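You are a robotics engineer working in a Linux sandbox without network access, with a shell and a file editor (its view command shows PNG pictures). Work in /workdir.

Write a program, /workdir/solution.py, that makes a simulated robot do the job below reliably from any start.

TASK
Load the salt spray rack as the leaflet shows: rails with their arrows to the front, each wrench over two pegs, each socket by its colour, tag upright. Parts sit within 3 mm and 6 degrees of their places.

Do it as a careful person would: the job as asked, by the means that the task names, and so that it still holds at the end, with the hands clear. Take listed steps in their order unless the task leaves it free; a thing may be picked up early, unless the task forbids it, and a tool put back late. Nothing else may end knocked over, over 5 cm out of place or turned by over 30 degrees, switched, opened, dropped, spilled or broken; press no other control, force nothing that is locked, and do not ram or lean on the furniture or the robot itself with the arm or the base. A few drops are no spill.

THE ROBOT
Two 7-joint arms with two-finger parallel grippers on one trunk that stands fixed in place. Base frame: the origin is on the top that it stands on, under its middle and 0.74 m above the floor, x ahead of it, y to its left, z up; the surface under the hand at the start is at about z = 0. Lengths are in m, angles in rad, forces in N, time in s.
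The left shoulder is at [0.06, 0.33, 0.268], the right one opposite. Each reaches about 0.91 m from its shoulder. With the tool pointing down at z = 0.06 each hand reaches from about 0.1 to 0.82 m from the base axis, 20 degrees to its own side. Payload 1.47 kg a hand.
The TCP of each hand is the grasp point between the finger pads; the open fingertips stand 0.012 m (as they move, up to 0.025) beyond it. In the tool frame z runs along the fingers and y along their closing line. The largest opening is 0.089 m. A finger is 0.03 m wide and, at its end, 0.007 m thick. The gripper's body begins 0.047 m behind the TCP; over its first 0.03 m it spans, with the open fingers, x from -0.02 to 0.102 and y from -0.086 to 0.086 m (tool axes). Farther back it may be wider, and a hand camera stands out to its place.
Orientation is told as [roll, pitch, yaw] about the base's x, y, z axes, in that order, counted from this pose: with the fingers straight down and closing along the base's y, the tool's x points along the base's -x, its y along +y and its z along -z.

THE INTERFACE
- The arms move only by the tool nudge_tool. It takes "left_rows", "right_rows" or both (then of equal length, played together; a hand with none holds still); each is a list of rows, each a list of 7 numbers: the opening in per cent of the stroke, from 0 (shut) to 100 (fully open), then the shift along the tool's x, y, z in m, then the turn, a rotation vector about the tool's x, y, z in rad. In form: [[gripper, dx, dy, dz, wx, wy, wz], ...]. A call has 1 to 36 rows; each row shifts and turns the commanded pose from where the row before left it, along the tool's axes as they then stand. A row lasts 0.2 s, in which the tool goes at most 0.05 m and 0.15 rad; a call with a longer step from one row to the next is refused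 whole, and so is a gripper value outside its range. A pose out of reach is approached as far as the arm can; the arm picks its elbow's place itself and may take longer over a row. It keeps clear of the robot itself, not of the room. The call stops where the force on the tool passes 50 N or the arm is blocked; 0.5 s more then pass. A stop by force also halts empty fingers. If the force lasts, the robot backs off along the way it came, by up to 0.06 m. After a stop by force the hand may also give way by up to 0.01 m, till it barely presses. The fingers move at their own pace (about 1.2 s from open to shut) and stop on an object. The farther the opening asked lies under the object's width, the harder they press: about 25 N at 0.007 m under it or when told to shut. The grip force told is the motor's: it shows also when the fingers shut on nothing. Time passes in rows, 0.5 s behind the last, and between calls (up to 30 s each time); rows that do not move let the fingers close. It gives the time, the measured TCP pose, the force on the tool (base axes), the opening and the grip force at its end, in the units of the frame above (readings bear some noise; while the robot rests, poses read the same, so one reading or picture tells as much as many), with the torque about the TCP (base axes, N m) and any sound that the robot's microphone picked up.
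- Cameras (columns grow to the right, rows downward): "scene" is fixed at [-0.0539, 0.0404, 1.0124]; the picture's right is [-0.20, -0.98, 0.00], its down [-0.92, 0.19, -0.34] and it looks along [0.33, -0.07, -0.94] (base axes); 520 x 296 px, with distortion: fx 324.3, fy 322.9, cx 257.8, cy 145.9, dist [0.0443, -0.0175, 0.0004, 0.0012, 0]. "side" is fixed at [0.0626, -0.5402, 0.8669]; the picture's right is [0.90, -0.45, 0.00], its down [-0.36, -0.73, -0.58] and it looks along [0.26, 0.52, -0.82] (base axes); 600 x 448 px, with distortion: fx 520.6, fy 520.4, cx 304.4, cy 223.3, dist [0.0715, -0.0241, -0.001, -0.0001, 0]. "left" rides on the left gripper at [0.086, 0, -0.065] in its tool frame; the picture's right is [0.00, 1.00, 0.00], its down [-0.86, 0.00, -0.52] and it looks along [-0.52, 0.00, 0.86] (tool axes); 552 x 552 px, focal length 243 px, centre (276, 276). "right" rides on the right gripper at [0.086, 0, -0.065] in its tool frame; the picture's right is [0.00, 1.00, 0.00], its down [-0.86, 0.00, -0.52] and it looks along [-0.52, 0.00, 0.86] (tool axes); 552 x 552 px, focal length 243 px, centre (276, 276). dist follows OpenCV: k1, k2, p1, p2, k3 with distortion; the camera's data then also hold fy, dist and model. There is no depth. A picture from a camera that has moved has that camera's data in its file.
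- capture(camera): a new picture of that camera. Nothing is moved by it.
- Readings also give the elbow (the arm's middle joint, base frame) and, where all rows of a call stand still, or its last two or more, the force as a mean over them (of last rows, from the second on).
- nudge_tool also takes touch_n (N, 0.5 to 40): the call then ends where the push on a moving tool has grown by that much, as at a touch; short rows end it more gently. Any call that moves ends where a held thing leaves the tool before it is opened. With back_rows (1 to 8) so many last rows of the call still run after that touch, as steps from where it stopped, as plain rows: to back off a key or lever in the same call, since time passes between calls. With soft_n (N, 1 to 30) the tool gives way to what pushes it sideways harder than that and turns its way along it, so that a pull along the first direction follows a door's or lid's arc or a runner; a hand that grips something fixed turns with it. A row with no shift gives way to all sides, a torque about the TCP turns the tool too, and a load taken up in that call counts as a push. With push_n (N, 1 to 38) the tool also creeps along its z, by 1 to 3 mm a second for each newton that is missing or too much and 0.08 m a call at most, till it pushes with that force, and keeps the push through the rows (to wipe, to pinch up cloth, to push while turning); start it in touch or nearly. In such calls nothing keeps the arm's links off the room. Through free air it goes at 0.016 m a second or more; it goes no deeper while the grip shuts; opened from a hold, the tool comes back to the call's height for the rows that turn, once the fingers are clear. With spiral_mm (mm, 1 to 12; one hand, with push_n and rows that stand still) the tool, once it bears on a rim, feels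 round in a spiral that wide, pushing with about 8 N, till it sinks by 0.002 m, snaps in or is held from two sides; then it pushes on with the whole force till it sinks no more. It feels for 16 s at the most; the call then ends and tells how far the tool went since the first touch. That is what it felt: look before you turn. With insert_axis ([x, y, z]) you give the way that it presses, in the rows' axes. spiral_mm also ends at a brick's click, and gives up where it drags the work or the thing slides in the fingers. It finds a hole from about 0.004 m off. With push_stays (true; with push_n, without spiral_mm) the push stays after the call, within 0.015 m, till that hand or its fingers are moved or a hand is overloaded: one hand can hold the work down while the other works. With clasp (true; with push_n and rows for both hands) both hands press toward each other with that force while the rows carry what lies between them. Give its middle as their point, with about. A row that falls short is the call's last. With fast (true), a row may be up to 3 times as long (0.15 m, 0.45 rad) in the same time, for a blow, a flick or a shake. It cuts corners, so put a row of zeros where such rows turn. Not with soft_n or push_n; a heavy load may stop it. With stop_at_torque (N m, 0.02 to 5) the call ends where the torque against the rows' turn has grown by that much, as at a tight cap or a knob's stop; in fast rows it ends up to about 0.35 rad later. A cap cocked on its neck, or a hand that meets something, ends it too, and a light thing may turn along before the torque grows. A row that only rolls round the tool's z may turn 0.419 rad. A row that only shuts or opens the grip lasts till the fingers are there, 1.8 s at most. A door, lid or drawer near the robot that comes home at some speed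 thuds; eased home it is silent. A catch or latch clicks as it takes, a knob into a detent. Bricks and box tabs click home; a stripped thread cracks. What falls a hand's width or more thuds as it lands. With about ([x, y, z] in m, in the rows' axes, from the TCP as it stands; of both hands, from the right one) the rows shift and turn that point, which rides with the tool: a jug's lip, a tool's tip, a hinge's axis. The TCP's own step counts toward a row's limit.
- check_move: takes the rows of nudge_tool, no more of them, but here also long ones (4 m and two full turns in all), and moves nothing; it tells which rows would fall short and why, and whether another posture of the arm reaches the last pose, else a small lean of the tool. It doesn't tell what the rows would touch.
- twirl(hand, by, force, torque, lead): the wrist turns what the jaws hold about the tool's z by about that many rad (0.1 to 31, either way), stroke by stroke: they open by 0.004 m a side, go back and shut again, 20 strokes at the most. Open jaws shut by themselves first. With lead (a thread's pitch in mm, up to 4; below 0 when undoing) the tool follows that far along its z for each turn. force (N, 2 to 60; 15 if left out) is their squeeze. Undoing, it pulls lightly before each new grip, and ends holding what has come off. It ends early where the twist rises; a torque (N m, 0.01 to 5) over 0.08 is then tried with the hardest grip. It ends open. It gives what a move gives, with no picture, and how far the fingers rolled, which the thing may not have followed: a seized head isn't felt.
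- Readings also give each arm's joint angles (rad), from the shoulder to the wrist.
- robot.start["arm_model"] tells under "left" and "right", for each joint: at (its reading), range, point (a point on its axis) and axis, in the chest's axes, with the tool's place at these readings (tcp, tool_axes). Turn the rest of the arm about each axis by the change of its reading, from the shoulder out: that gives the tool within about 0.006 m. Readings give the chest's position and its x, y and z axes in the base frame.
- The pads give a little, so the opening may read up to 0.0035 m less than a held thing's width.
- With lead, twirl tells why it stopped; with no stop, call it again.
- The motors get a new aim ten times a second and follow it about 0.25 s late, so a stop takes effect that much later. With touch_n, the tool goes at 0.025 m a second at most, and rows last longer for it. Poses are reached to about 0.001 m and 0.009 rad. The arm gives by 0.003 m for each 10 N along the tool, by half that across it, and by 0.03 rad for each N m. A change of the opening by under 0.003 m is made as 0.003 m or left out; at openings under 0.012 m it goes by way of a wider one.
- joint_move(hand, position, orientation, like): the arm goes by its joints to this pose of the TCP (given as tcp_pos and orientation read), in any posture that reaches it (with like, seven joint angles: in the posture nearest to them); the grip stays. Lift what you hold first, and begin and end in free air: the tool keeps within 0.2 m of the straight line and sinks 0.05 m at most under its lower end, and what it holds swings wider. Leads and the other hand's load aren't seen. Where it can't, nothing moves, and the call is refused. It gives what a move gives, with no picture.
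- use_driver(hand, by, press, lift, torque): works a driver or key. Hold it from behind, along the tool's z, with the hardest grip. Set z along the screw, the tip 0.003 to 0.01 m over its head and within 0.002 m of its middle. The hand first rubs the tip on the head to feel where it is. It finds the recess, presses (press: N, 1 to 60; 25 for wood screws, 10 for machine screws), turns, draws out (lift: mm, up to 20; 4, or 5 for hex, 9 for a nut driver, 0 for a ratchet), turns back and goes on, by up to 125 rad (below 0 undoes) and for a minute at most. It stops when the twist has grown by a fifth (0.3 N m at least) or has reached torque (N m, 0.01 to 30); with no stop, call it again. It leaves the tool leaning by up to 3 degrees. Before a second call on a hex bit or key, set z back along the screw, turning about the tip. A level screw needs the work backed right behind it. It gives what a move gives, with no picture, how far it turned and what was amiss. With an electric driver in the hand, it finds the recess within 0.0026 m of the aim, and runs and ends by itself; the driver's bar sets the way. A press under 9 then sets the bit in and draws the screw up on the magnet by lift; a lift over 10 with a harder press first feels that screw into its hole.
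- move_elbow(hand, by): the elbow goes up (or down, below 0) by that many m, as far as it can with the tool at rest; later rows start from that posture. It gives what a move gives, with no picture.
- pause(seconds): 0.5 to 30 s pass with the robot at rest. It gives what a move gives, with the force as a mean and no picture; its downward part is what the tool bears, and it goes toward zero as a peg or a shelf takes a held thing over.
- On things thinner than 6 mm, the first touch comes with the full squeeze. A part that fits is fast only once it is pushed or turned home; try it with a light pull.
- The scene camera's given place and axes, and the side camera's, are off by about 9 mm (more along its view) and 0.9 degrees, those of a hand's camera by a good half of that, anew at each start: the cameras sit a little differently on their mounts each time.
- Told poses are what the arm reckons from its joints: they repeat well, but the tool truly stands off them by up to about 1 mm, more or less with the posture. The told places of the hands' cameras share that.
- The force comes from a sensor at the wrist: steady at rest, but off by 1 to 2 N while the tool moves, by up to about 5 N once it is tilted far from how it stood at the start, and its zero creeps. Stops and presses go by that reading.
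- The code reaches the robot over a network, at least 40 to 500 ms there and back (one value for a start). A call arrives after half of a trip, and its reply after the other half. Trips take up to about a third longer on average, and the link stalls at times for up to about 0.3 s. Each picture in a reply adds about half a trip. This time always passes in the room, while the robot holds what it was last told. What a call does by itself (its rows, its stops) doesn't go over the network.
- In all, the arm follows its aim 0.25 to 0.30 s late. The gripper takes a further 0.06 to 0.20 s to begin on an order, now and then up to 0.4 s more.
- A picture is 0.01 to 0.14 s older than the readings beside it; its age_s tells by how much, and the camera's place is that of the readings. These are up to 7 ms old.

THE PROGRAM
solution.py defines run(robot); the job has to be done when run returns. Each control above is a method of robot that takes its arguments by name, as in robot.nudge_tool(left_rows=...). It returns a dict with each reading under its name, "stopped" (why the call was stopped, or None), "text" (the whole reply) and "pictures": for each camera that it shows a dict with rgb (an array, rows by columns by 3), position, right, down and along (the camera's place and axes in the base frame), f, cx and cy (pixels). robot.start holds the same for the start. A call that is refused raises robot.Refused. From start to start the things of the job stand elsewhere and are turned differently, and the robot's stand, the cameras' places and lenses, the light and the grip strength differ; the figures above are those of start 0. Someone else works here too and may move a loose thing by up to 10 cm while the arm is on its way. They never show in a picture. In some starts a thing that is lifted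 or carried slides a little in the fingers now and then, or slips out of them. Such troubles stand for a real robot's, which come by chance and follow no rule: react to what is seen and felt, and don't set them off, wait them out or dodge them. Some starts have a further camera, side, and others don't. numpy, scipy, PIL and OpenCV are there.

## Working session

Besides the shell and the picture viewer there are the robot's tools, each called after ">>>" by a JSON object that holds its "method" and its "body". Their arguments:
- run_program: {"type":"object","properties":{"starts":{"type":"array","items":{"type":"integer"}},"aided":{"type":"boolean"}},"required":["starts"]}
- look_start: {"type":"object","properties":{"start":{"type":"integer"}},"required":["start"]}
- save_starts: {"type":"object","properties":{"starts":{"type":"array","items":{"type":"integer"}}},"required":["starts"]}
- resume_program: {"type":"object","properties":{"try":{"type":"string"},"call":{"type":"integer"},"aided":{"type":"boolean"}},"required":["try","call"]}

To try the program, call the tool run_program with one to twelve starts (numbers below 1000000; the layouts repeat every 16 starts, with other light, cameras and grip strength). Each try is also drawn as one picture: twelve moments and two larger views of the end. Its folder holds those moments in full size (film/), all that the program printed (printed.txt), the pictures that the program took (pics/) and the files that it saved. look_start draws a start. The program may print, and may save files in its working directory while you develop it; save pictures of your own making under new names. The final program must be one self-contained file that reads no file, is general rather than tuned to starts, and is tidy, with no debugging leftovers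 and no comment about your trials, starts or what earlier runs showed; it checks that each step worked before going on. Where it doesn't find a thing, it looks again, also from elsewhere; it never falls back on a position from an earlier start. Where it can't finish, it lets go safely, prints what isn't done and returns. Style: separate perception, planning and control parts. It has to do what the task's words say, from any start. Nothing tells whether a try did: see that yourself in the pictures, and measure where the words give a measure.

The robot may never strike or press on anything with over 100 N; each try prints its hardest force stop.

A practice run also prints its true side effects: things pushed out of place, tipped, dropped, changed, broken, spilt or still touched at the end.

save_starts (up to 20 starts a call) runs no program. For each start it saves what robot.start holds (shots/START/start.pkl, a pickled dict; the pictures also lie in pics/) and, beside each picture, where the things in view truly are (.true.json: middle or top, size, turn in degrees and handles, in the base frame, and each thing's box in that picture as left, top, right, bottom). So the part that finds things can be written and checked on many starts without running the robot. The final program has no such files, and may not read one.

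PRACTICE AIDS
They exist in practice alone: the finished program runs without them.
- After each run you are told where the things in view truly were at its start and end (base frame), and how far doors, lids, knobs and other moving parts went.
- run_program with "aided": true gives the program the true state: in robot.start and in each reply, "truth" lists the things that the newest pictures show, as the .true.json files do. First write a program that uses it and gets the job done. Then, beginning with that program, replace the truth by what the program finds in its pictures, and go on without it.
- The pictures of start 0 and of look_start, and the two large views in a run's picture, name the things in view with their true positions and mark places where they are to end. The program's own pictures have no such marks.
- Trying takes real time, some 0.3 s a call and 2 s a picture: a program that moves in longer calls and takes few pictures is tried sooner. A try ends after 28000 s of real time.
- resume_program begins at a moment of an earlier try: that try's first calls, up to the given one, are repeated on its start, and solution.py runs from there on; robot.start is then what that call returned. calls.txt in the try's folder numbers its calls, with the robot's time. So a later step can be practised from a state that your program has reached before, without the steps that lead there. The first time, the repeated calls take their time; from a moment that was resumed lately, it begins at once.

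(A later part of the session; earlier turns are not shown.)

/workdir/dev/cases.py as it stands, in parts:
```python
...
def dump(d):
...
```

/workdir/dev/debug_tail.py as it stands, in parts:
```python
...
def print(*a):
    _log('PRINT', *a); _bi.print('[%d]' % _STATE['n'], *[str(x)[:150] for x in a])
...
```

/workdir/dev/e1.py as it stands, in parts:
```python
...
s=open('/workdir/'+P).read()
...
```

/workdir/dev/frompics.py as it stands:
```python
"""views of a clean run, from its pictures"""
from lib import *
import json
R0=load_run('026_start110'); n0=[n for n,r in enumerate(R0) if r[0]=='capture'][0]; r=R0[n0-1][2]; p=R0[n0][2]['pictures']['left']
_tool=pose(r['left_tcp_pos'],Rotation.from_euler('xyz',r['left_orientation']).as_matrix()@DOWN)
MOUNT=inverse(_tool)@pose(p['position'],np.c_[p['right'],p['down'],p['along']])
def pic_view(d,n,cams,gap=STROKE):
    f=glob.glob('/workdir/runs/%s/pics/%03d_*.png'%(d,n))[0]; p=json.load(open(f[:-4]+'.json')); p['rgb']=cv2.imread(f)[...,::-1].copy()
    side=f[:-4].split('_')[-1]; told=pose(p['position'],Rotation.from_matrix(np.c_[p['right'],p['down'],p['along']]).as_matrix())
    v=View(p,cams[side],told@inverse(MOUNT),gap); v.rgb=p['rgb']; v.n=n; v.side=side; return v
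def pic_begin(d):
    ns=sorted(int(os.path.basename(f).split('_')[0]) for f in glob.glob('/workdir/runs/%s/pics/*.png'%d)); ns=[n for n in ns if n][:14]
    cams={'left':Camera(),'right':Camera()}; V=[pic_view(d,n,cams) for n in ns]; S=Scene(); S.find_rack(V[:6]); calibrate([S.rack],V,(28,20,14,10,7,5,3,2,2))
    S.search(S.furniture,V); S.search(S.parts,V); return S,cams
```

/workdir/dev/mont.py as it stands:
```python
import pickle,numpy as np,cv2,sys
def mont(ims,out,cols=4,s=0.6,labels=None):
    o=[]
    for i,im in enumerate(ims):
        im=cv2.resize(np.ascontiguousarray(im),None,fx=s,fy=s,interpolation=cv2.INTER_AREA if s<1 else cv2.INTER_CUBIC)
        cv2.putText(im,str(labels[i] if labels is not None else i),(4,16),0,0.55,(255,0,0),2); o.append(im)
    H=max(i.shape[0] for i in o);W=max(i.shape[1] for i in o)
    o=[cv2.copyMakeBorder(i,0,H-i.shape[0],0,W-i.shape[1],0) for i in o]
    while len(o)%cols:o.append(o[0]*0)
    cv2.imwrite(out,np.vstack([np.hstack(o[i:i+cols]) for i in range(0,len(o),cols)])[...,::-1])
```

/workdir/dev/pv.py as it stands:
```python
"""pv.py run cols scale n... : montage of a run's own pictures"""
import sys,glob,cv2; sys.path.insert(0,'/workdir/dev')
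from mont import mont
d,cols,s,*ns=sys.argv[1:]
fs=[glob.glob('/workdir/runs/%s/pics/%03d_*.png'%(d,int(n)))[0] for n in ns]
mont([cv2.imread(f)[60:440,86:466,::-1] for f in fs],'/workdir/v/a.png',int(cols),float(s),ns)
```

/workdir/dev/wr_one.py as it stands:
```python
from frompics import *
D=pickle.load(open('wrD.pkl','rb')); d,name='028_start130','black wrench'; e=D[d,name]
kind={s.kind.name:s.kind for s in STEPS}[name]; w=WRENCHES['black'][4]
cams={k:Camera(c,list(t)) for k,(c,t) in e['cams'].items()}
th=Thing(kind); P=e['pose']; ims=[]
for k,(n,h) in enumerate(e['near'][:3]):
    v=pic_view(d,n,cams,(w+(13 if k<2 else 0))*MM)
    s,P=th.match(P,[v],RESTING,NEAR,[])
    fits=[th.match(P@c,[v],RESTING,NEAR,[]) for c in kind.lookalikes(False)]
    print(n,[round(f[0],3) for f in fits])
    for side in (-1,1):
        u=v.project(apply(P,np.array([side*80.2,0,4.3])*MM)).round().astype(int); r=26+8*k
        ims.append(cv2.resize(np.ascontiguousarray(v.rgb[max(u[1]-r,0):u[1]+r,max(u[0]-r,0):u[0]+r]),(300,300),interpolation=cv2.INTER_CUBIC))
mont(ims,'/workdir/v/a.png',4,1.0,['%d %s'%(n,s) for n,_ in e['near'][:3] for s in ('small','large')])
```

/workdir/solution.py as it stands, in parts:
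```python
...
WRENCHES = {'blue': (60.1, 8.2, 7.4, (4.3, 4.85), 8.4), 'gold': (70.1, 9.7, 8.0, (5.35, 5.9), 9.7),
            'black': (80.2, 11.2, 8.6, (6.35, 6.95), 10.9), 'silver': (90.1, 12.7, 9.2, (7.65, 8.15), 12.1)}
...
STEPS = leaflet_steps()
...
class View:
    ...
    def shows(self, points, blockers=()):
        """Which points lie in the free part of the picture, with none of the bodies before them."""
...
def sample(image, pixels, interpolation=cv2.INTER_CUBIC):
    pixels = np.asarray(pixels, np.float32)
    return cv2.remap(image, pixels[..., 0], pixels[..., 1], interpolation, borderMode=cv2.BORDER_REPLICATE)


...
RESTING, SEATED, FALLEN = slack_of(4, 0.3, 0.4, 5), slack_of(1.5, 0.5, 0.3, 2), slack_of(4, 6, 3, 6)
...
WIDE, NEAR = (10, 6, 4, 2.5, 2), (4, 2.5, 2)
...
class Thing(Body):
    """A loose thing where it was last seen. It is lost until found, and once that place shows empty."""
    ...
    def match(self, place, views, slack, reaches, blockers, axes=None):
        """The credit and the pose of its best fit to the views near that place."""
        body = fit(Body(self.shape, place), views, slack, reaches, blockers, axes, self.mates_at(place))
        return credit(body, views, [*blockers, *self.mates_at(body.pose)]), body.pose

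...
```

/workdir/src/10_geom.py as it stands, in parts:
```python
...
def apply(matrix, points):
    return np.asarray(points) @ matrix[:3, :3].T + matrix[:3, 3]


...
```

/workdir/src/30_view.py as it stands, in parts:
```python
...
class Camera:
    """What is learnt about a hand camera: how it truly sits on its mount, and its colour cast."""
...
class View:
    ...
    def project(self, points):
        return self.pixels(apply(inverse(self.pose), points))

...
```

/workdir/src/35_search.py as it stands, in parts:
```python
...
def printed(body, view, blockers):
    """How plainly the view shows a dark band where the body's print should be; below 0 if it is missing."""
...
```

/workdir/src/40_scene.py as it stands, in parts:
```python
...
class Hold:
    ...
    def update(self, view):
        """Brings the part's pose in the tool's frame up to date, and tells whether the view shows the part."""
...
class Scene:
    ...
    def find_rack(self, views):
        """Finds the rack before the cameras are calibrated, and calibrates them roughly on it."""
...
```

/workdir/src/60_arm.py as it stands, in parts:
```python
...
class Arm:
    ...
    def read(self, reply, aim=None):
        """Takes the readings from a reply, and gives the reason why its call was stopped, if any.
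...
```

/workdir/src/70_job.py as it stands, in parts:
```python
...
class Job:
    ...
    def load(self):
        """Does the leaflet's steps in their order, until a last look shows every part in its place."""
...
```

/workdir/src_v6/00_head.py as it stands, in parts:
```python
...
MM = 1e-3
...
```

>>> {"method": "run_program", "body": {"starts": [132,133,134,135,136,137]}}

```text
start 132: the program ran to its end; ended at 712 s after 309 calls; force stops 0; side effects: none; picture: runs/029_start132/film.png
truly, at the start (base frame, m): rack base middle [0.319, -0.079, 0.017], turned -174.0 degrees; peg rail middle [0.559, 0.055, 0.018], turned -62.0 degrees; peg rail middle [0.449, 0.147, 0.018], turned -102.0 degrees; silver ring wrench middle [0.259, -0.359, 0.017], turned 0.0 degrees; silver test socket middle [0.267, 0.177, 0.019], turned -102.0 degrees; black ring wrench middle [0.259, -0.279, 0.017], turned 0.0 degrees; black test socket middle [0.323, 0.087, 0.019], turned -93.0 degrees; gold ring wrench middle [0.258, -0.399, 0.017], turned 0.0 degrees; gold test socket middle [0.266, 0.098, 0.019], turned -127.0 degrees; blue ring wrench middle [0.259, -0.319, 0.017], turned 0.0 degrees; blue test socket middle [0.322, 0.136, 0.019], turned 3.0 degrees; collector tube middle [0.091, 0.143, 0.038], turned -17.0 degrees; fog funnel middle [0.17, 0.151, 0.023], turned -23.0 degrees; batch tag middle [0.49, 0.231, 0.029], turned -61.0 degrees; immersion heater middle [0.453, -0.55, 0.08], turned -90.0 degrees; air pipe middle [0.395, -0.55, 0.077], turned -90.0 degrees
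truly, at the end (base frame, m): rack base middle [0.319, -0.079, 0.017], turned -174.0 degrees; peg rail middle [0.241, -0.05, 0.032], turned -159.0 degrees; peg rail middle [0.39, -0.037, 0.032], turned 169.0 degrees; silver ring wrench middle [0.311, 0.008, 0.041], turned -175.0 degrees; silver test socket middle [0.439, -0.152, 0.033], turned -114.0 degrees; black ring wrench middle [0.314, -0.026, 0.04], turned -175.0 degrees; black test socket middle [0.391, -0.157, 0.033], turned -122.0 degrees; gold ring wrench middle [0.317, -0.061, 0.04], turned -175.0 degrees; gold test socket middle [0.344, -0.161, 0.033], turned -110.0 degrees; blue ring wrench middle [0.319, -0.096, 0.04], turned -174.0 degrees; blue test socket middle [0.295, -0.166, 0.033], turned 6.0 degrees; collector tube middle [0.229, -0.167, 0.052], turned 5.0 degrees; fog funnel middle [0.23, -0.166, 0.096], turned -18.0 degrees; batch tag middle [0.433, -0.088, 0.037], turned 6.0 degrees; stem thermometer middle [0.337, -0.55, 0.069], turned -90.0 degrees; air pipe middle [0.395, -0.55, 0.077], turned -90.0 degrees
The rack is loaded.

start 133: the program ran to its end; ended at 680 s after 308 calls; force stops 0; side effects: none; picture: runs/029_start133/film.png
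truly, at the start (base frame, m): rack base middle [0.246, -0.094, 0.017], turned 1.0 degrees; peg rail middle [0.429, 0.075, 0.018], turned -100.0 degrees; peg rail middle [0.366, 0.142, 0.018], turned -79.0 degrees; silver ring wrench middle [0.345, -0.352, 0.017], turned 4.0 degrees; silver test socket middle [0.231, 0.082, 0.019], turned 5.0 degrees; black ring wrench middle [0.34, -0.272, 0.017], turned 4.0 degrees; black test socket middle [0.433, -0.036, 0.019], turned -108.0 degrees; gold ring wrench middle [0.348, -0.392, 0.017], turned 4.0 degrees; gold test socket middle [0.312, 0.085, 0.019], turned -35.0 degrees; blue ring wrench middle [0.342, -0.312, 0.017], turned 4.0 degrees; blue test socket middle [0.447, 0.019, 0.019], turned -120.0 degrees; collector tube middle [0.285, 0.263, 0.038], turned 34.0 degrees; fog funnel middle [0.115, 0.153, 0.023], turned -93.0 degrees; batch tag middle [0.546, 0.219, 0.029], turned -116.0 degrees; stem thermometer middle [0.337, -0.55, 0.069], turned -90.0 degrees; air pipe middle [0.395, -0.55, 0.077], turned -90.0 degrees
truly, at the end (base frame, m): rack base middle [0.246, -0.094, 0.017], turned 1.0 degrees; peg rail middle [0.323, -0.127, 0.032], turned 17.0 degrees; peg rail middle [0.173, -0.131, 0.032], turned -15.0 degrees; silver ring wrench middle [0.249, -0.181, 0.041], turned 2.0 degrees; silver test socket middle [0.132, -0.011, 0.033], turned 1.0 degrees; black ring wrench middle [0.248, -0.147, 0.04], turned 1.0 degrees; black test socket middle [0.181, -0.011, 0.033], turned -115.0 degrees; gold ring wrench middle [0.247, -0.111, 0.04], turned 2.0 degrees; gold test socket middle [0.229, -0.009, 0.033], turned 9.0 degrees; blue ring wrench middle [0.247, -0.076, 0.04], turned 1.0 degrees; blue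 test socket middle [0.277, -0.008, 0.033], turned -125.0 degrees; collector tube middle [0.343, -0.014, 0.052], turned 36.0 degrees; fog funnel middle [0.344, -0.015, 0.096], turned -92.0 degrees; batch tag middle [0.132, -0.077, 0.037], turned -179.0 degrees; stem thermometer middle [0.337, -0.55, 0.069], turned -90.0 degrees; air pipe middle [0.395, -0.55, 0.077], turned -90.0 degrees
The rack is loaded.

start 134: the program ran to its end; ended at 779 s after 361 calls; force stops 0; side effects: none; picture: runs/029_start134/film.png
truly, at the start (base frame, m): rack base middle [0.415, 0.002, 0.017], turned -97.0 degrees; peg rail middle [0.483, 0.187, 0.018], turned -88.0 degrees; peg rail middle [0.408, 0.245, 0.018], turned -76.0 degrees; silver ring wrench middle [0.378, -0.284, 0.017], turned -6.0 degrees; silver test socket middle [0.215, 0.203, 0.019], turned -169.0 degrees; black ring wrench middle [0.387, -0.204, 0.017], turned -6.0 degrees; black test socket middle [0.246, 0.089, 0.019], turned -74.0 degrees; gold ring wrench middle [0.374, -0.323, 0.017], turned -6.0 degrees; gold test socket middle [0.282, 0.2, 0.019], turned -88.0 degrees; blue ring wrench middle [0.383, -0.244, 0.017], turned -6.0 degrees; blue test socket middle [0.286, 0.256, 0.019], turned -76.0 degrees; collector tube middle [0.113, 0.016, 0.038], turned -98.0 degrees; fog funnel middle [0.435, 0.335, 0.023], turned 79.0 degrees; batch tag middle [0.52, 0.261, 0.029], turned -67.0 degrees; tag holder middle [0.52, 0.261, 0.009], turned -67.0 degrees; funnel holder middle [0.36, 0.315, 0.012], turned -90.0 degrees
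truly, at the end (base frame, m): rack base middle [0.415, 0.002, 0.017], turned -97.0 degrees; peg rail middle [0.389, 0.081, 0.032], turned -113.0 degrees; peg rail middle [0.371, -0.068, 0.032], turned -81.0 degrees; silver ring wrench middle [0.328, 0.013, 0.041], turned -97.0 degrees; silver test socket middle [0.514, 0.103, 0.033], turned -157.0 degrees; black ring wrench middle [0.363, 0.009, 0.04], turned 83.0 degrees; black test socket middle [0.507, 0.055, 0.033], turned -91.0 degrees; gold ring wrench middle [0.398, 0.005, 0.04], turned -97.0 degrees; gold test socket middle [0.501, 0.007, 0.033], turned -91.0 degrees; blue ring wrench middle [0.432, -0.001, 0.04], turned -97.0 degrees; blue test socket middle [0.496, -0.04, 0.033], turned -91.0 degrees; collector tube middle [0.481, -0.105, 0.052], turned -119.0 degrees; fog funnel middle [0.48, -0.105, 0.096], turned 73.0 degrees; batch tag middle [0.448, 0.111, 0.037], turned -97.0 degrees; stem thermometer middle [0.337, -0.45, 0.069], turned -90.0 degrees; air pipe middle [0.395, -0.45, 0.077], turned -90.0 degrees
Trying again: the part has slipped out of the left hand.
Trying again: the part has slipped out of the left hand.
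The rack is loaded.

start 135: the program ran to its end; ended at 616 s after 307 calls; force stops 0; side effects: none; picture: runs/029_start135/film.png
truly, at the start (base frame, m): rack base middle [0.342, 0.012, 0.017], turned 175.0 degrees; peg rail middle [0.459, 0.192, 0.018], turned -86.0 degrees; peg rail middle [0.45, 0.24, 0.018], turned -90.0 degrees; silver ring wrench middle [0.295, -0.264, 0.017], turned -10.0 degrees; silver test socket middle [0.21, 0.197, 0.019], turned 123.0 degrees; black ring wrench middle [0.31, -0.186, 0.017], turned -10.0 degrees; black test socket middle [0.345, 0.196, 0.019], turned -98.0 degrees; gold ring wrench middle [0.288, -0.304, 0.017], turned -10.0 degrees; gold test socket middle [0.274, 0.213, 0.019], turned -60.0 degrees; blue ring wrench middle [0.303, -0.225, 0.017], turned -10.0 degrees; blue test socket middle [0.343, 0.252, 0.019], turned -87.0 degrees; collector tube middle [0.546, 0.416, 0.038], turned 129.0 degrees; fog funnel middle [0.55, 0.31, 0.023], turned -11.0 degrees; batch tag middle [0.463, 0.343, 0.029], turned -91.0 degrees; wrench rest middle [0.299, -0.245, 0.007], turned -100.0 degrees; immersion heater middle [0.453, -0.45, 0.08], turned -90.0 degrees
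truly, at the end (base frame, m): rack base middle [0.342, 0.012, 0.017], turned 175.0 degrees; peg rail middle [0.421, 0.04, 0.032], turned 159.0 degrees; peg rail middle [0.272, 0.054, 0.032], turned -169.0 degrees; silver ring wrench middle [0.352, 0.099, 0.041], turned 175.0 degrees; silver test socket middle [0.446, -0.083, 0.033], turned 55.0 degrees; black ring wrench middle [0.348, 0.065, 0.04], turned 175.0 degrees; black test socket middle [0.399, -0.078, 0.033], turned -126.0 degrees; gold ring wrench middle [0.345, 0.03, 0.04], turned 175.0 degrees; gold test socket middle [0.351, -0.074, 0.033], turned -65.0 degrees; blue ring wrench middle [0.342, -0.006, 0.04], turned 175.0 degrees; blue test socket middle [0.303, -0.069, 0.033], turned -66.0 degrees; collector tube middle [0.238, -0.058, 0.052], turned 109.0 degrees; fog funnel middle [0.239, -0.058, 0.096], turned -16.0 degrees; batch tag middle [0.454, -0.019, 0.037], turned -6.0 degrees; stem thermometer middle [0.337, -0.45, 0.069], turned -90.0 degrees; air pipe middle [0.395, -0.45, 0.077], turned -90.0 degrees
The rack is loaded.

start 136: the program ran to its end; ended at 797 s after 364 calls; force stops 0; side effects: none; picture: runs/029_start136/film.png
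truly, at the start (base frame, m): rack base middle [0.325, -0.05, 0.017], turned -90.0 degrees; peg rail middle [0.4, 0.135, 0.018], turned -90.0 degrees; peg rail middle [0.431, 0.185, 0.018], turned -92.0 degrees; silver ring wrench middle [0.346, -0.334, 0.017], turned -23.0 degrees; silver test socket middle [0.173, 0.165, 0.019], turned -84.0 degrees; black ring wrench middle [0.377, -0.26, 0.017], turned -23.0 degrees; black test socket middle [0.284, 0.144, 0.019], turned -113.0 degrees; gold ring wrench middle [0.33, -0.371, 0.017], turned -23.0 degrees; gold test socket middle [0.227, 0.171, 0.019], turned -84.0 degrees; blue ring wrench middle [0.362, -0.297, 0.017], turned -23.0 degrees; blue test socket middle [0.27, 0.205, 0.019], turned -86.0 degrees; collector tube middle [0.051, 0.192, 0.038], turned 39.0 degrees; fog funnel middle [0.188, 0.296, 0.023], turned 120.0 degrees; batch tag middle [0.46, 0.297, 0.029], turned -112.0 degrees; immersion heater middle [0.403, -0.5, 0.08], turned -90.0 degrees; wrench rest middle [0.354, -0.315, 0.007], turned -113.0 degrees
truly, at the end (base frame, m): rack base middle [0.325, -0.05, 0.017], turned -90.0 degrees; peg rail middle [0.29, 0.025, 0.032], turned -107.0 degrees; peg rail middle [0.289, -0.124, 0.032], turned -74.0 degrees; silver ring wrench middle [0.238, -0.049, 0.041], turned -90.0 degrees; silver test socket middle [0.41, 0.063, 0.033], turned -143.0 degrees; black ring wrench middle [0.273, -0.049, 0.04], turned -90.0 degrees; black test socket middle [0.41, 0.015, 0.033], turned -97.0 degrees; gold ring wrench middle [0.307, -0.049, 0.04], turned -90.0 degrees; gold test socket middle [0.41, -0.034, 0.033], turned -97.0 degrees; blue ring wrench middle [0.341, -0.05, 0.04], turned -90.0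 degrees; blue test socket middle [0.41, -0.081, 0.033], turned -93.0 degrees; collector tube middle [0.404, -0.148, 0.052], turned -22.0 degrees; fog funnel middle [0.404, -0.148, 0.096], turned 150.0 degrees; batch tag middle [0.345, 0.063, 0.037], turned -89.0 degrees; stem thermometer middle [0.287, -0.5, 0.069], turned -90.0 degrees; air pipe middle [0.345, -0.5, 0.077], turned -90.0 degrees
Trying again: the part has slipped out of the right hand.
The rack is loaded.

start 137: the program ran to its end; ended at 637 s after 307 calls; force stops 0; side effects: none; picture: runs/029_start137/film.png
truly, at the start (base frame, m): rack base middle [0.265, -0.042, 0.017], turned -93.0 degrees; peg rail middle [0.385, 0.147, 0.018], turned -88.0 degrees; peg rail middle [0.399, 0.199, 0.018], turned -86.0 degrees; silver ring wrench middle [0.262, -0.318, 0.017], turned -3.0 degrees; silver test socket middle [0.099, 0.062, 0.019], turned -99.0 degrees; black ring wrench middle [0.267, -0.238, 0.017], turned -3.0 degrees; black test socket middle [0.282, 0.147, 0.019], turned -106.0 degrees; gold ring wrench middle [0.26, -0.358, 0.017], turned -3.0 degrees; gold test socket middle [0.188, 0.163, 0.019], turned -61.0 degrees; blue ring wrench middle [0.265, -0.278, 0.017], turned -3.0 degrees; blue test socket middle [0.29, 0.198, 0.019], turned 179.0 degrees; collector tube middle [0.322, 0.374, 0.038], turned 95.0 degrees; fog funnel middle [0.195, 0.292, 0.023], turned 133.0 degrees; batch tag middle [0.378, 0.302, 0.029], turned -82.0 degrees; stem thermometer middle [0.287, -0.5, 0.069], turned -90.0 degrees; air pipe middle [0.345, -0.5, 0.077], turned -90.0 degrees
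truly, at the end (base frame, m): rack base middle [0.265, -0.042, 0.017], turned -93.0 degrees; peg rail middle [0.234, 0.034, 0.032], turned -109.0 degrees; peg rail middle [0.226, -0.115, 0.032], turned -77.0 degrees; silver ring wrench middle [0.177, -0.038, 0.041], turned -93.0 degrees; silver test socket middle [0.357, 0.064, 0.033], turned -144.0 degrees; black ring wrench middle [0.213, -0.039, 0.04], turned -93.0 degrees; black test socket middle [0.354, 0.016, 0.033], turned -94.0 degrees; gold ring wrench middle [0.248, -0.041, 0.04], turned -93.0 degrees; gold test socket middle [0.352, -0.032, 0.033], turned -88.0 degrees; blue ring wrench middle [0.283, -0.044, 0.04], turned -93.0 degrees; blue test socket middle [0.348, -0.08, 0.033], turned 141.0 degrees; collector tube middle [0.338, -0.145, 0.052], turned 107.0 degrees; fog funnel middle [0.338, -0.145, 0.096], turned 144.0 degrees; batch tag middle [0.292, 0.069, 0.037], turned -93.0 degrees; stem thermometer middle [0.287, -0.5, 0.069], turned -90.0 degrees; air pipe middle [0.345, -0.5, 0.077], turned -90.0 degrees
The rack is loaded.
```

```bash
cd /workdir/dev && export OMP_NUM_THREADS=1 && cd ../runs && A=$(ls -d 029_start13[234]); B=$(ls -d 029_start13[567]); cd ../dev
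(timeout 560 python3 wr_set.py wrE.pkl $A > o1.txt 2>&1 &); timeout 560 python3 wr_set.py wrF.pkl $B > o2.txt 2>&1; sleep 5; grep start134 o1.txt; sed -i "s/open('wrD.pkl','rb')); d,name='028_start130'/open('wrE.pkl','rb')); d,name='029_start134'/" wr_one.py; python3 wr_one.py
```

```text
029_start134 blue wrench True [(97, 98), (99, 46), (104, 16)]
029_start134 gold wrench True [(120, 103), (123, 53), (127, 23)]
029_start134 black wrench True [(147, 100), (149, 54), (154, 25)]
029_start134 silver wrench True [(194, 102), (196, 54), (200, 23)]
147 [np.float64(0.813), np.float64(0.784)]
149 [np.float64(0.758), np.float64(0.751)]
154 [np.float64(0.702), np.float64(0.654)]
```

View /workdir/v/a.png

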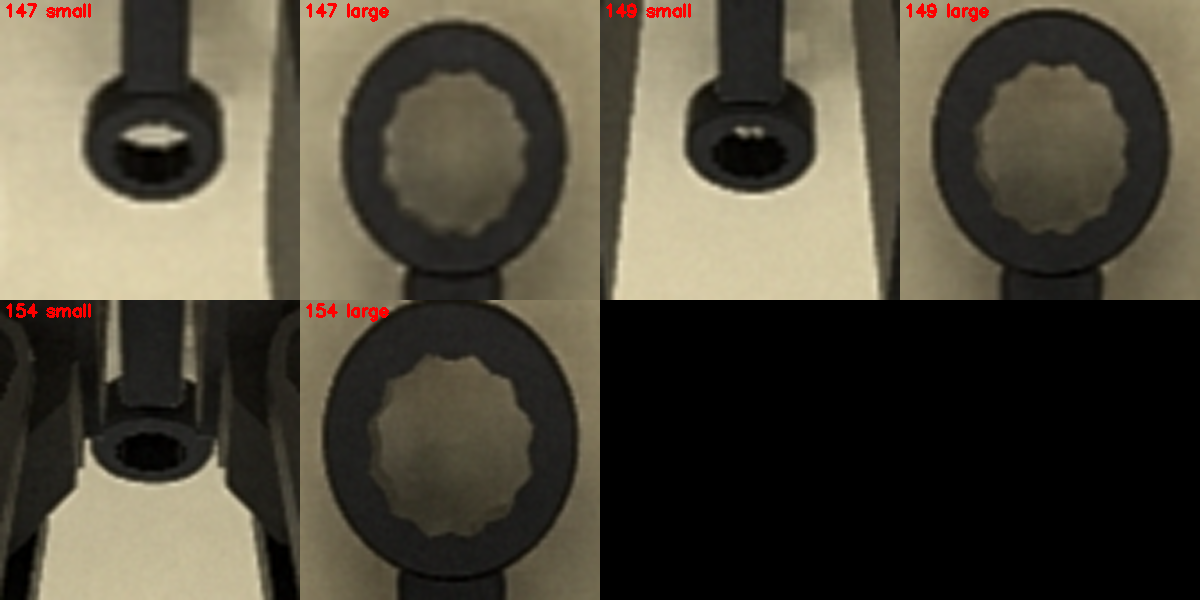

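```bash
cd /workdir && ns=$(ls runs/029_start134/pics/*.png | sed 's/.*\///;s/_.*//' | awk '$1+0>=154 && $1+0<=194 {print $1+0}' | tr '\n' ' '); echo $ns; python3 dev/pv.py 029_start134 5 0.68 $ns
```

```text
154 164 166 168 172 174 178 183 185 191 194
```

View /workdir/v/a.png

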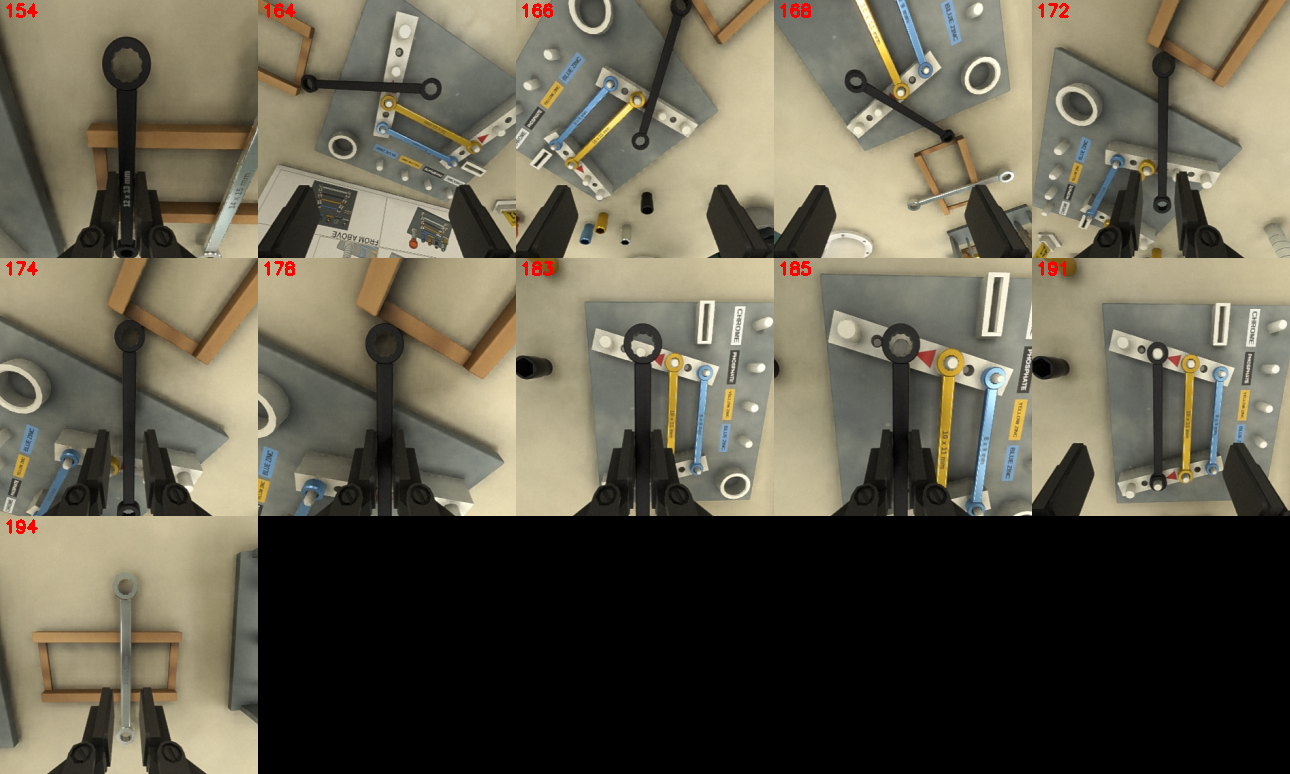

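```bash
cd /workdir && python3 - <<'EOF'
import sys,glob,cv2,numpy as np
sys.path.insert(0,'dev')
from mont import mont
ims=[];lab=[]
for n,box in ((147,(216,140,336,400)),(172,(216,140,336,400)),(174,(216,140,336,400)),(191,(236,170,356,430))):
    im=cv2.imread(glob.glob('runs/029_start134/pics/%03d_*.png'%n)[0])[box[1]:box[3],box[0]:box[2],::-1]
    im=np.uint8(255*(im/255.)**0.6); ims.append(cv2.resize(im,None,fx=2.6,fy=2.6,interpolation=cv2.INTER_CUBIC)); lab.append(n)
mont(ims,'v/a.png',4,1.0,lab)
EOF
```

```text
(no output)
```

View /workdir/v/a.png

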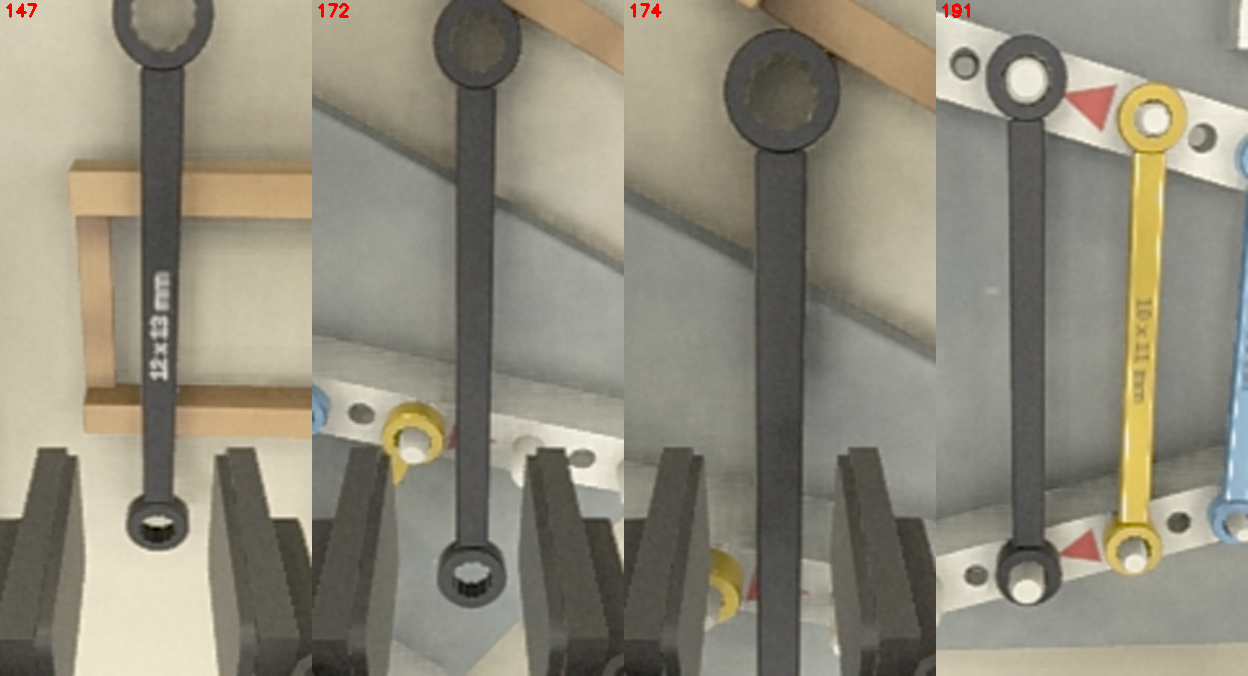

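```bash
cd /workdir/dev && export OMP_NUM_THREADS=1 && cat > flips.py <<'EOF'
from frompics import *
D={}
for f in 'ABCDEF': D.update(pickle.load(open('wr%s.pkl'%f,'rb')))
CAM={d:e['cams'] for (d,n),e in D.items()}
ims=[];lab=[]
runs=sorted(os.path.basename(d) for d in glob.glob('/workdir/runs/02*'))
hit=[d for d in runs if any(k in open('/workdir/runs/%s/printed.txt'%d).read() for k in ('slipped','left the tool','not as it was'))]
print(len(runs),len(hit))
for d in hit:
    ns=sorted(int(os.path.basename(f).split('_')[0]) for f in glob.glob('/workdir/runs/%s/pics/*.png'%d))
    cams={k:Camera(c,list(t)) for k,(c,t) in CAM[d].items()} if d in CAM else {'left':Camera(),'right':Camera()}
    if d not in CAM: [pic_view(d,n,cams) for n in ns[4:18] if n]
    V=[pic_view(d,n,cams) for n in ns[-3:]]
    S=Scene(); S.find_rack(V)
    if S.rack.lost: print(d,'no rack'); continue
    v=V[1]; Q=apply(S.rack.pose,np.array([(-45,30,43),(45,30,43),(45,-100,43),(-45,-100,43)])*MM)
    H=cv2.getPerspectiveTransform(np.float32(v.project(Q)),np.float32([(0,0),(180,0),(180,260),(0,260)]))
    ims.append(cv2.warpPerspective(v.rgb,H,(180,260),flags=cv2.INTER_CUBIC)); lab.append(d[:3]+d[9:])
mont(ims,'/workdir/v/a.png',8,1.0,lab)
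EOF
timeout 570 python3 flips.py
```

```text
59 17
```

View /workdir/v/a.png

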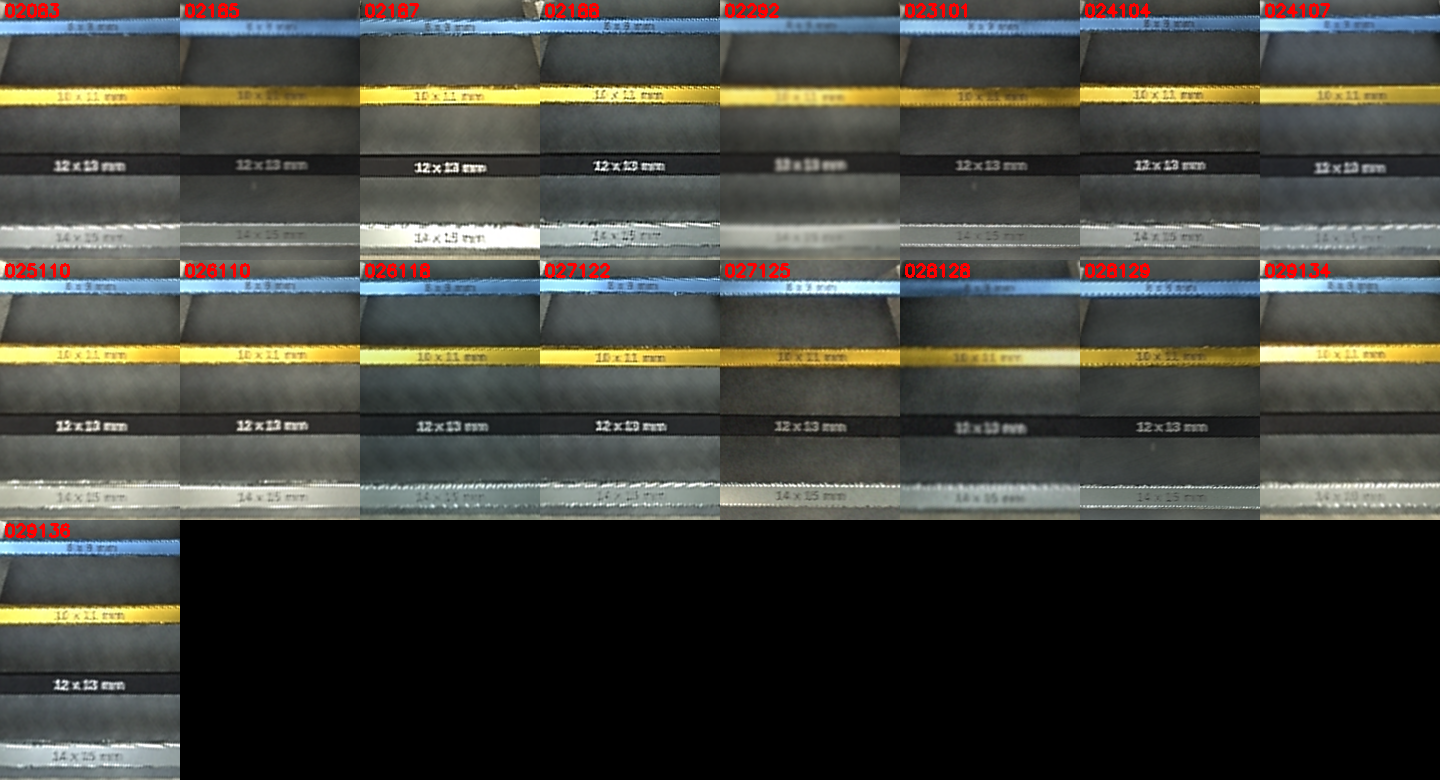

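```bash
cd /workdir && cp solution.py clean_029.py && rm -rf src_v7 && cp -r src src_v7 && cd dev && export OMP_NUM_THREADS=1 && cat > wr_print.py <<'EOF'
from frompics import *
D={}
for f in 'ABCDEF': D.update(pickle.load(open('wr%s.pkl'%f,'rb')))
KINDS={s.kind.name:s.kind for s in STEPS}; out=[]
XS=np.arange(-50,50.1,0.5); YS=np.arange(-4,4.1,0.5)
for (d,name),e in sorted(D.items()):
    if len(e['near'])<3 or name.split()[0] not in sys.argv[2:]: continue
    cams={k:Camera(c,list(t)) for k,(c,t) in e['cams'].items()}
    w=WRENCHES[name.split()[0]][4]
    v=pic_view(d,e['near'][0][0],cams,(w+13)*MM); s,P=Thing(KINDS[name]).match(e['pose'],[v],RESTING,NEAR,[])
    if s<0.4: continue
    pts=apply(P,np.array([[(x,y,2.5) for x in XS] for y in YS])*MM)
    out.append((d,name,sample(v.image,v.project(pts)),v.shows(pts[8]),v.noise))
pickle.dump(out,open(sys.argv[1],'wb'))
EOF
(python3 wr_print.py prA.pkl blue gold &) ; python3 wr_print.py prB.pkl black silver; sleep 6; python3 - <<'EOF'
import pickle,numpy as np,cv2
O=pickle.load(open('prA.pkl','rb'))+pickle.load(open('prB.pkl','rb'))
cols=[]
for c in ('blue','gold','black','silver'):
    L=[o[2] for o in O if c in o[1]][:46]
    cols.append(np.vstack([np.pad(l,((1,1),(2,2),(0,0))) for l in L]))
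n=min(len(c) for c in cols)
im=np.clip(np.hstack([c[:n] for c in cols]),0,255).astype('u1')
cv2.imwrite('../v/a.png',cv2.resize(im,None,fx=1.3,fy=1.1)[...,::-1]); print(len(O),np.mean([o[3].mean() for o in O]))
EOF
```

```text
196 1.0
```

View /workdir/v/a.png

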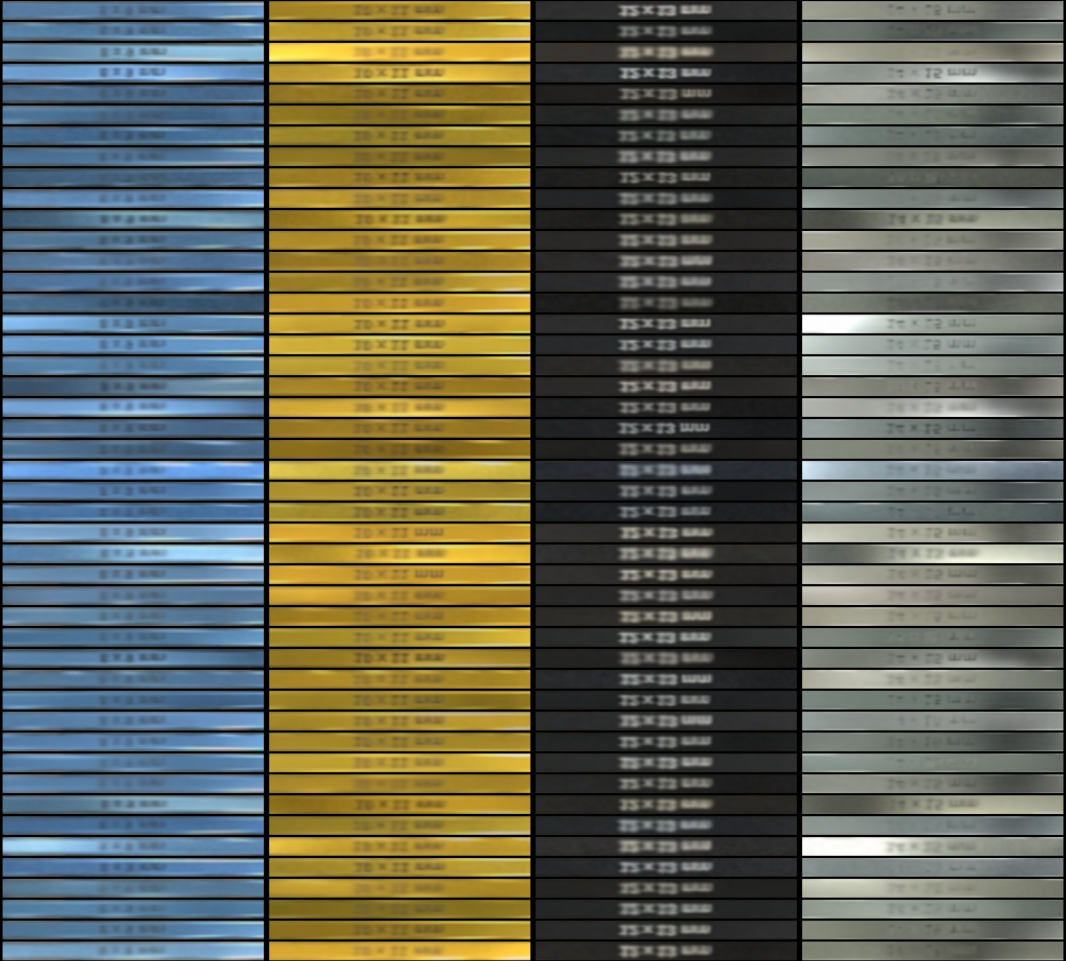

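```bash
cd /workdir/dev && export OMP_NUM_THREADS=1 && python3 - <<'EOF'
import pickle,numpy as np,cv2
np.set_printoptions(precision=2,suppress=True,linewidth=170)
O=pickle.load(open('prA.pkl','rb'))+pickle.load(open('prB.pkl','rb'))
XS=np.arange(-50,50.1,0.5)
for lag,half in ((3,3),(4,3),(5,3),(4,2),(6,3)):
  print('lag',lag*0.5,'half-width',half*0.5)
  for c in ('blue','gold','black','silver'):
    P,N,R,RN=[],[],[],[]
    for o in O:
        if c not in o[1]: continue
        g=o[2][8-half:9+half].mean((0,2))
        b=np.abs(2*g[lag:-lag]-g[:-2*lag]-g[2*lag:]); x=XS[lag:-lag]
        p=np.median(b[np.abs(x)<13]); n1,n2=np.median(b[(x>22)]),np.median(b[x<-22])
        P.append(p); N+= [n1,n2]; R.append(p/(min(n1,n2)+0.2)); RN+=[n1/(n2+0.2),n2/(n1+0.2)]
    print('  ',c,'print',np.percentile(P,[0,5,50]),'plain',np.percentile(N,[50,95,100]),'ratio',np.percentile(R,[0,5,50]),'plain ratio',np.percentile(RN,[50,95,100]))
EOF
```

```text
lag 1.5 half-width 1.5
   blue print [ 4.43  6.06 11.09] plain [0.69 1.67 2.17] ratio [ 4.96  5.91 14.22] plain ratio [0.79 1.67 2.28]
   gold print [ 3.77  5.04 12.11] plain [0.65 1.6  2.15] ratio [ 4.31  6.17 16.02] plain ratio [0.73 1.54 3.01]
   black print [22.97 28.62 37.35] plain [0.61 1.29 1.76] ratio [15.03 25.94 58.8 ] plain ratio [0.74 1.31 1.79]
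   silver print [1.45 2.6  7.12] plain [0.76 1.43 1.9 ] ratio [ 1.46  2.78 11.46] plain ratio [0.76 1.7  2.07]
lag 2.0 half-width 1.5
   blue print [ 5.89  7.98 14.77] plain [0.95 1.92 2.41] ratio [ 5.09  5.89 14.66] plain ratio [0.81 1.53 1.93]
   gold print [ 5.17  6.23 15.74] plain [0.74 1.72 2.28] ratio [ 4.01  6.7  17.32] plain ratio [0.77 1.46 2.41]
   black print [35.57 38.81 49.9 ] plain [0.73 1.49 2.13] ratio [22.07 30.35 66.69] plain ratio [0.79 1.47 1.86]
   silver print [2.16 2.97 9.87] plain [1.01 1.89 2.18] ratio [ 1.64  2.52 11.53] plain ratio [0.81 1.87 2.62]
lag 2.5 half-width 1.5
   blue print [ 6.14  9.14 15.96] plain [1.11 2.28 3.16] ratio [ 4.61  6.09 14.17] plain ratio [0.86 1.63 2.1 ]
   gold print [ 5.01  6.17 16.91] plain [0.88 1.98 2.48] ratio [ 3.48  5.7  15.36] plain ratio [0.84 1.44 1.87]
   black print [38.95 41.15 54.26] plain [0.81 1.78 2.55] ratio [20.29 30.54 62.3 ] plain ratio [0.77 1.43 2.12]
   silver print [2.12 3.13 9.75] plain [1.15 2.42 3.17] ratio [ 1.46  2.15 10.95] plain ratio [0.83 2.15 3.43]
lag 2.0 half-width 1.0
   blue print [ 6.57  9.08 16.09] plain [0.96 2.14 2.44] ratio [ 5.74  7.32 14.82] plain ratio [0.85 1.69 2.  ]
   gold print [ 4.71  6.72 16.27] plain [0.88 1.95 2.6 ] ratio [ 3.69  5.98 16.04] plain ratio [0.81 1.46 1.98]
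   black print [38.01 40.64 54.62] plain [0.8  1.83 2.44] ratio [21.44 29.25 61.42] plain ratio [0.77 1.49 1.97]
   silver print [ 2.19  2.89 10.08] plain [1.11 1.99 2.39] ratio [ 1.5   2.   10.65] plain ratio [0.86 1.84 2.45]
lag 3.0 half-width 1.5
   blue print [ 6.19  8.03 14.92] plain [1.2  2.52 3.74] ratio [ 4.22  5.18 12.68] plain ratio [0.86 1.65 2.7 ]
   gold print [ 4.01  6.56 14.48] plain [0.92 2.16 2.62] ratio [ 3.11  4.31 14.5 ] plain ratio [0.82 1.51 1.87]
   black print [35.42 40.02 50.69] plain [0.83 2.07 2.64] ratio [16.17 26.72 56.77] plain ratio [0.83 1.53 2.28]
   silver print [ 2.61  3.03 10.01] plain [1.37 3.13 4.17] ratio [1.72 2.44 8.24] plain ratio [0.87 2.85 4.54]
```

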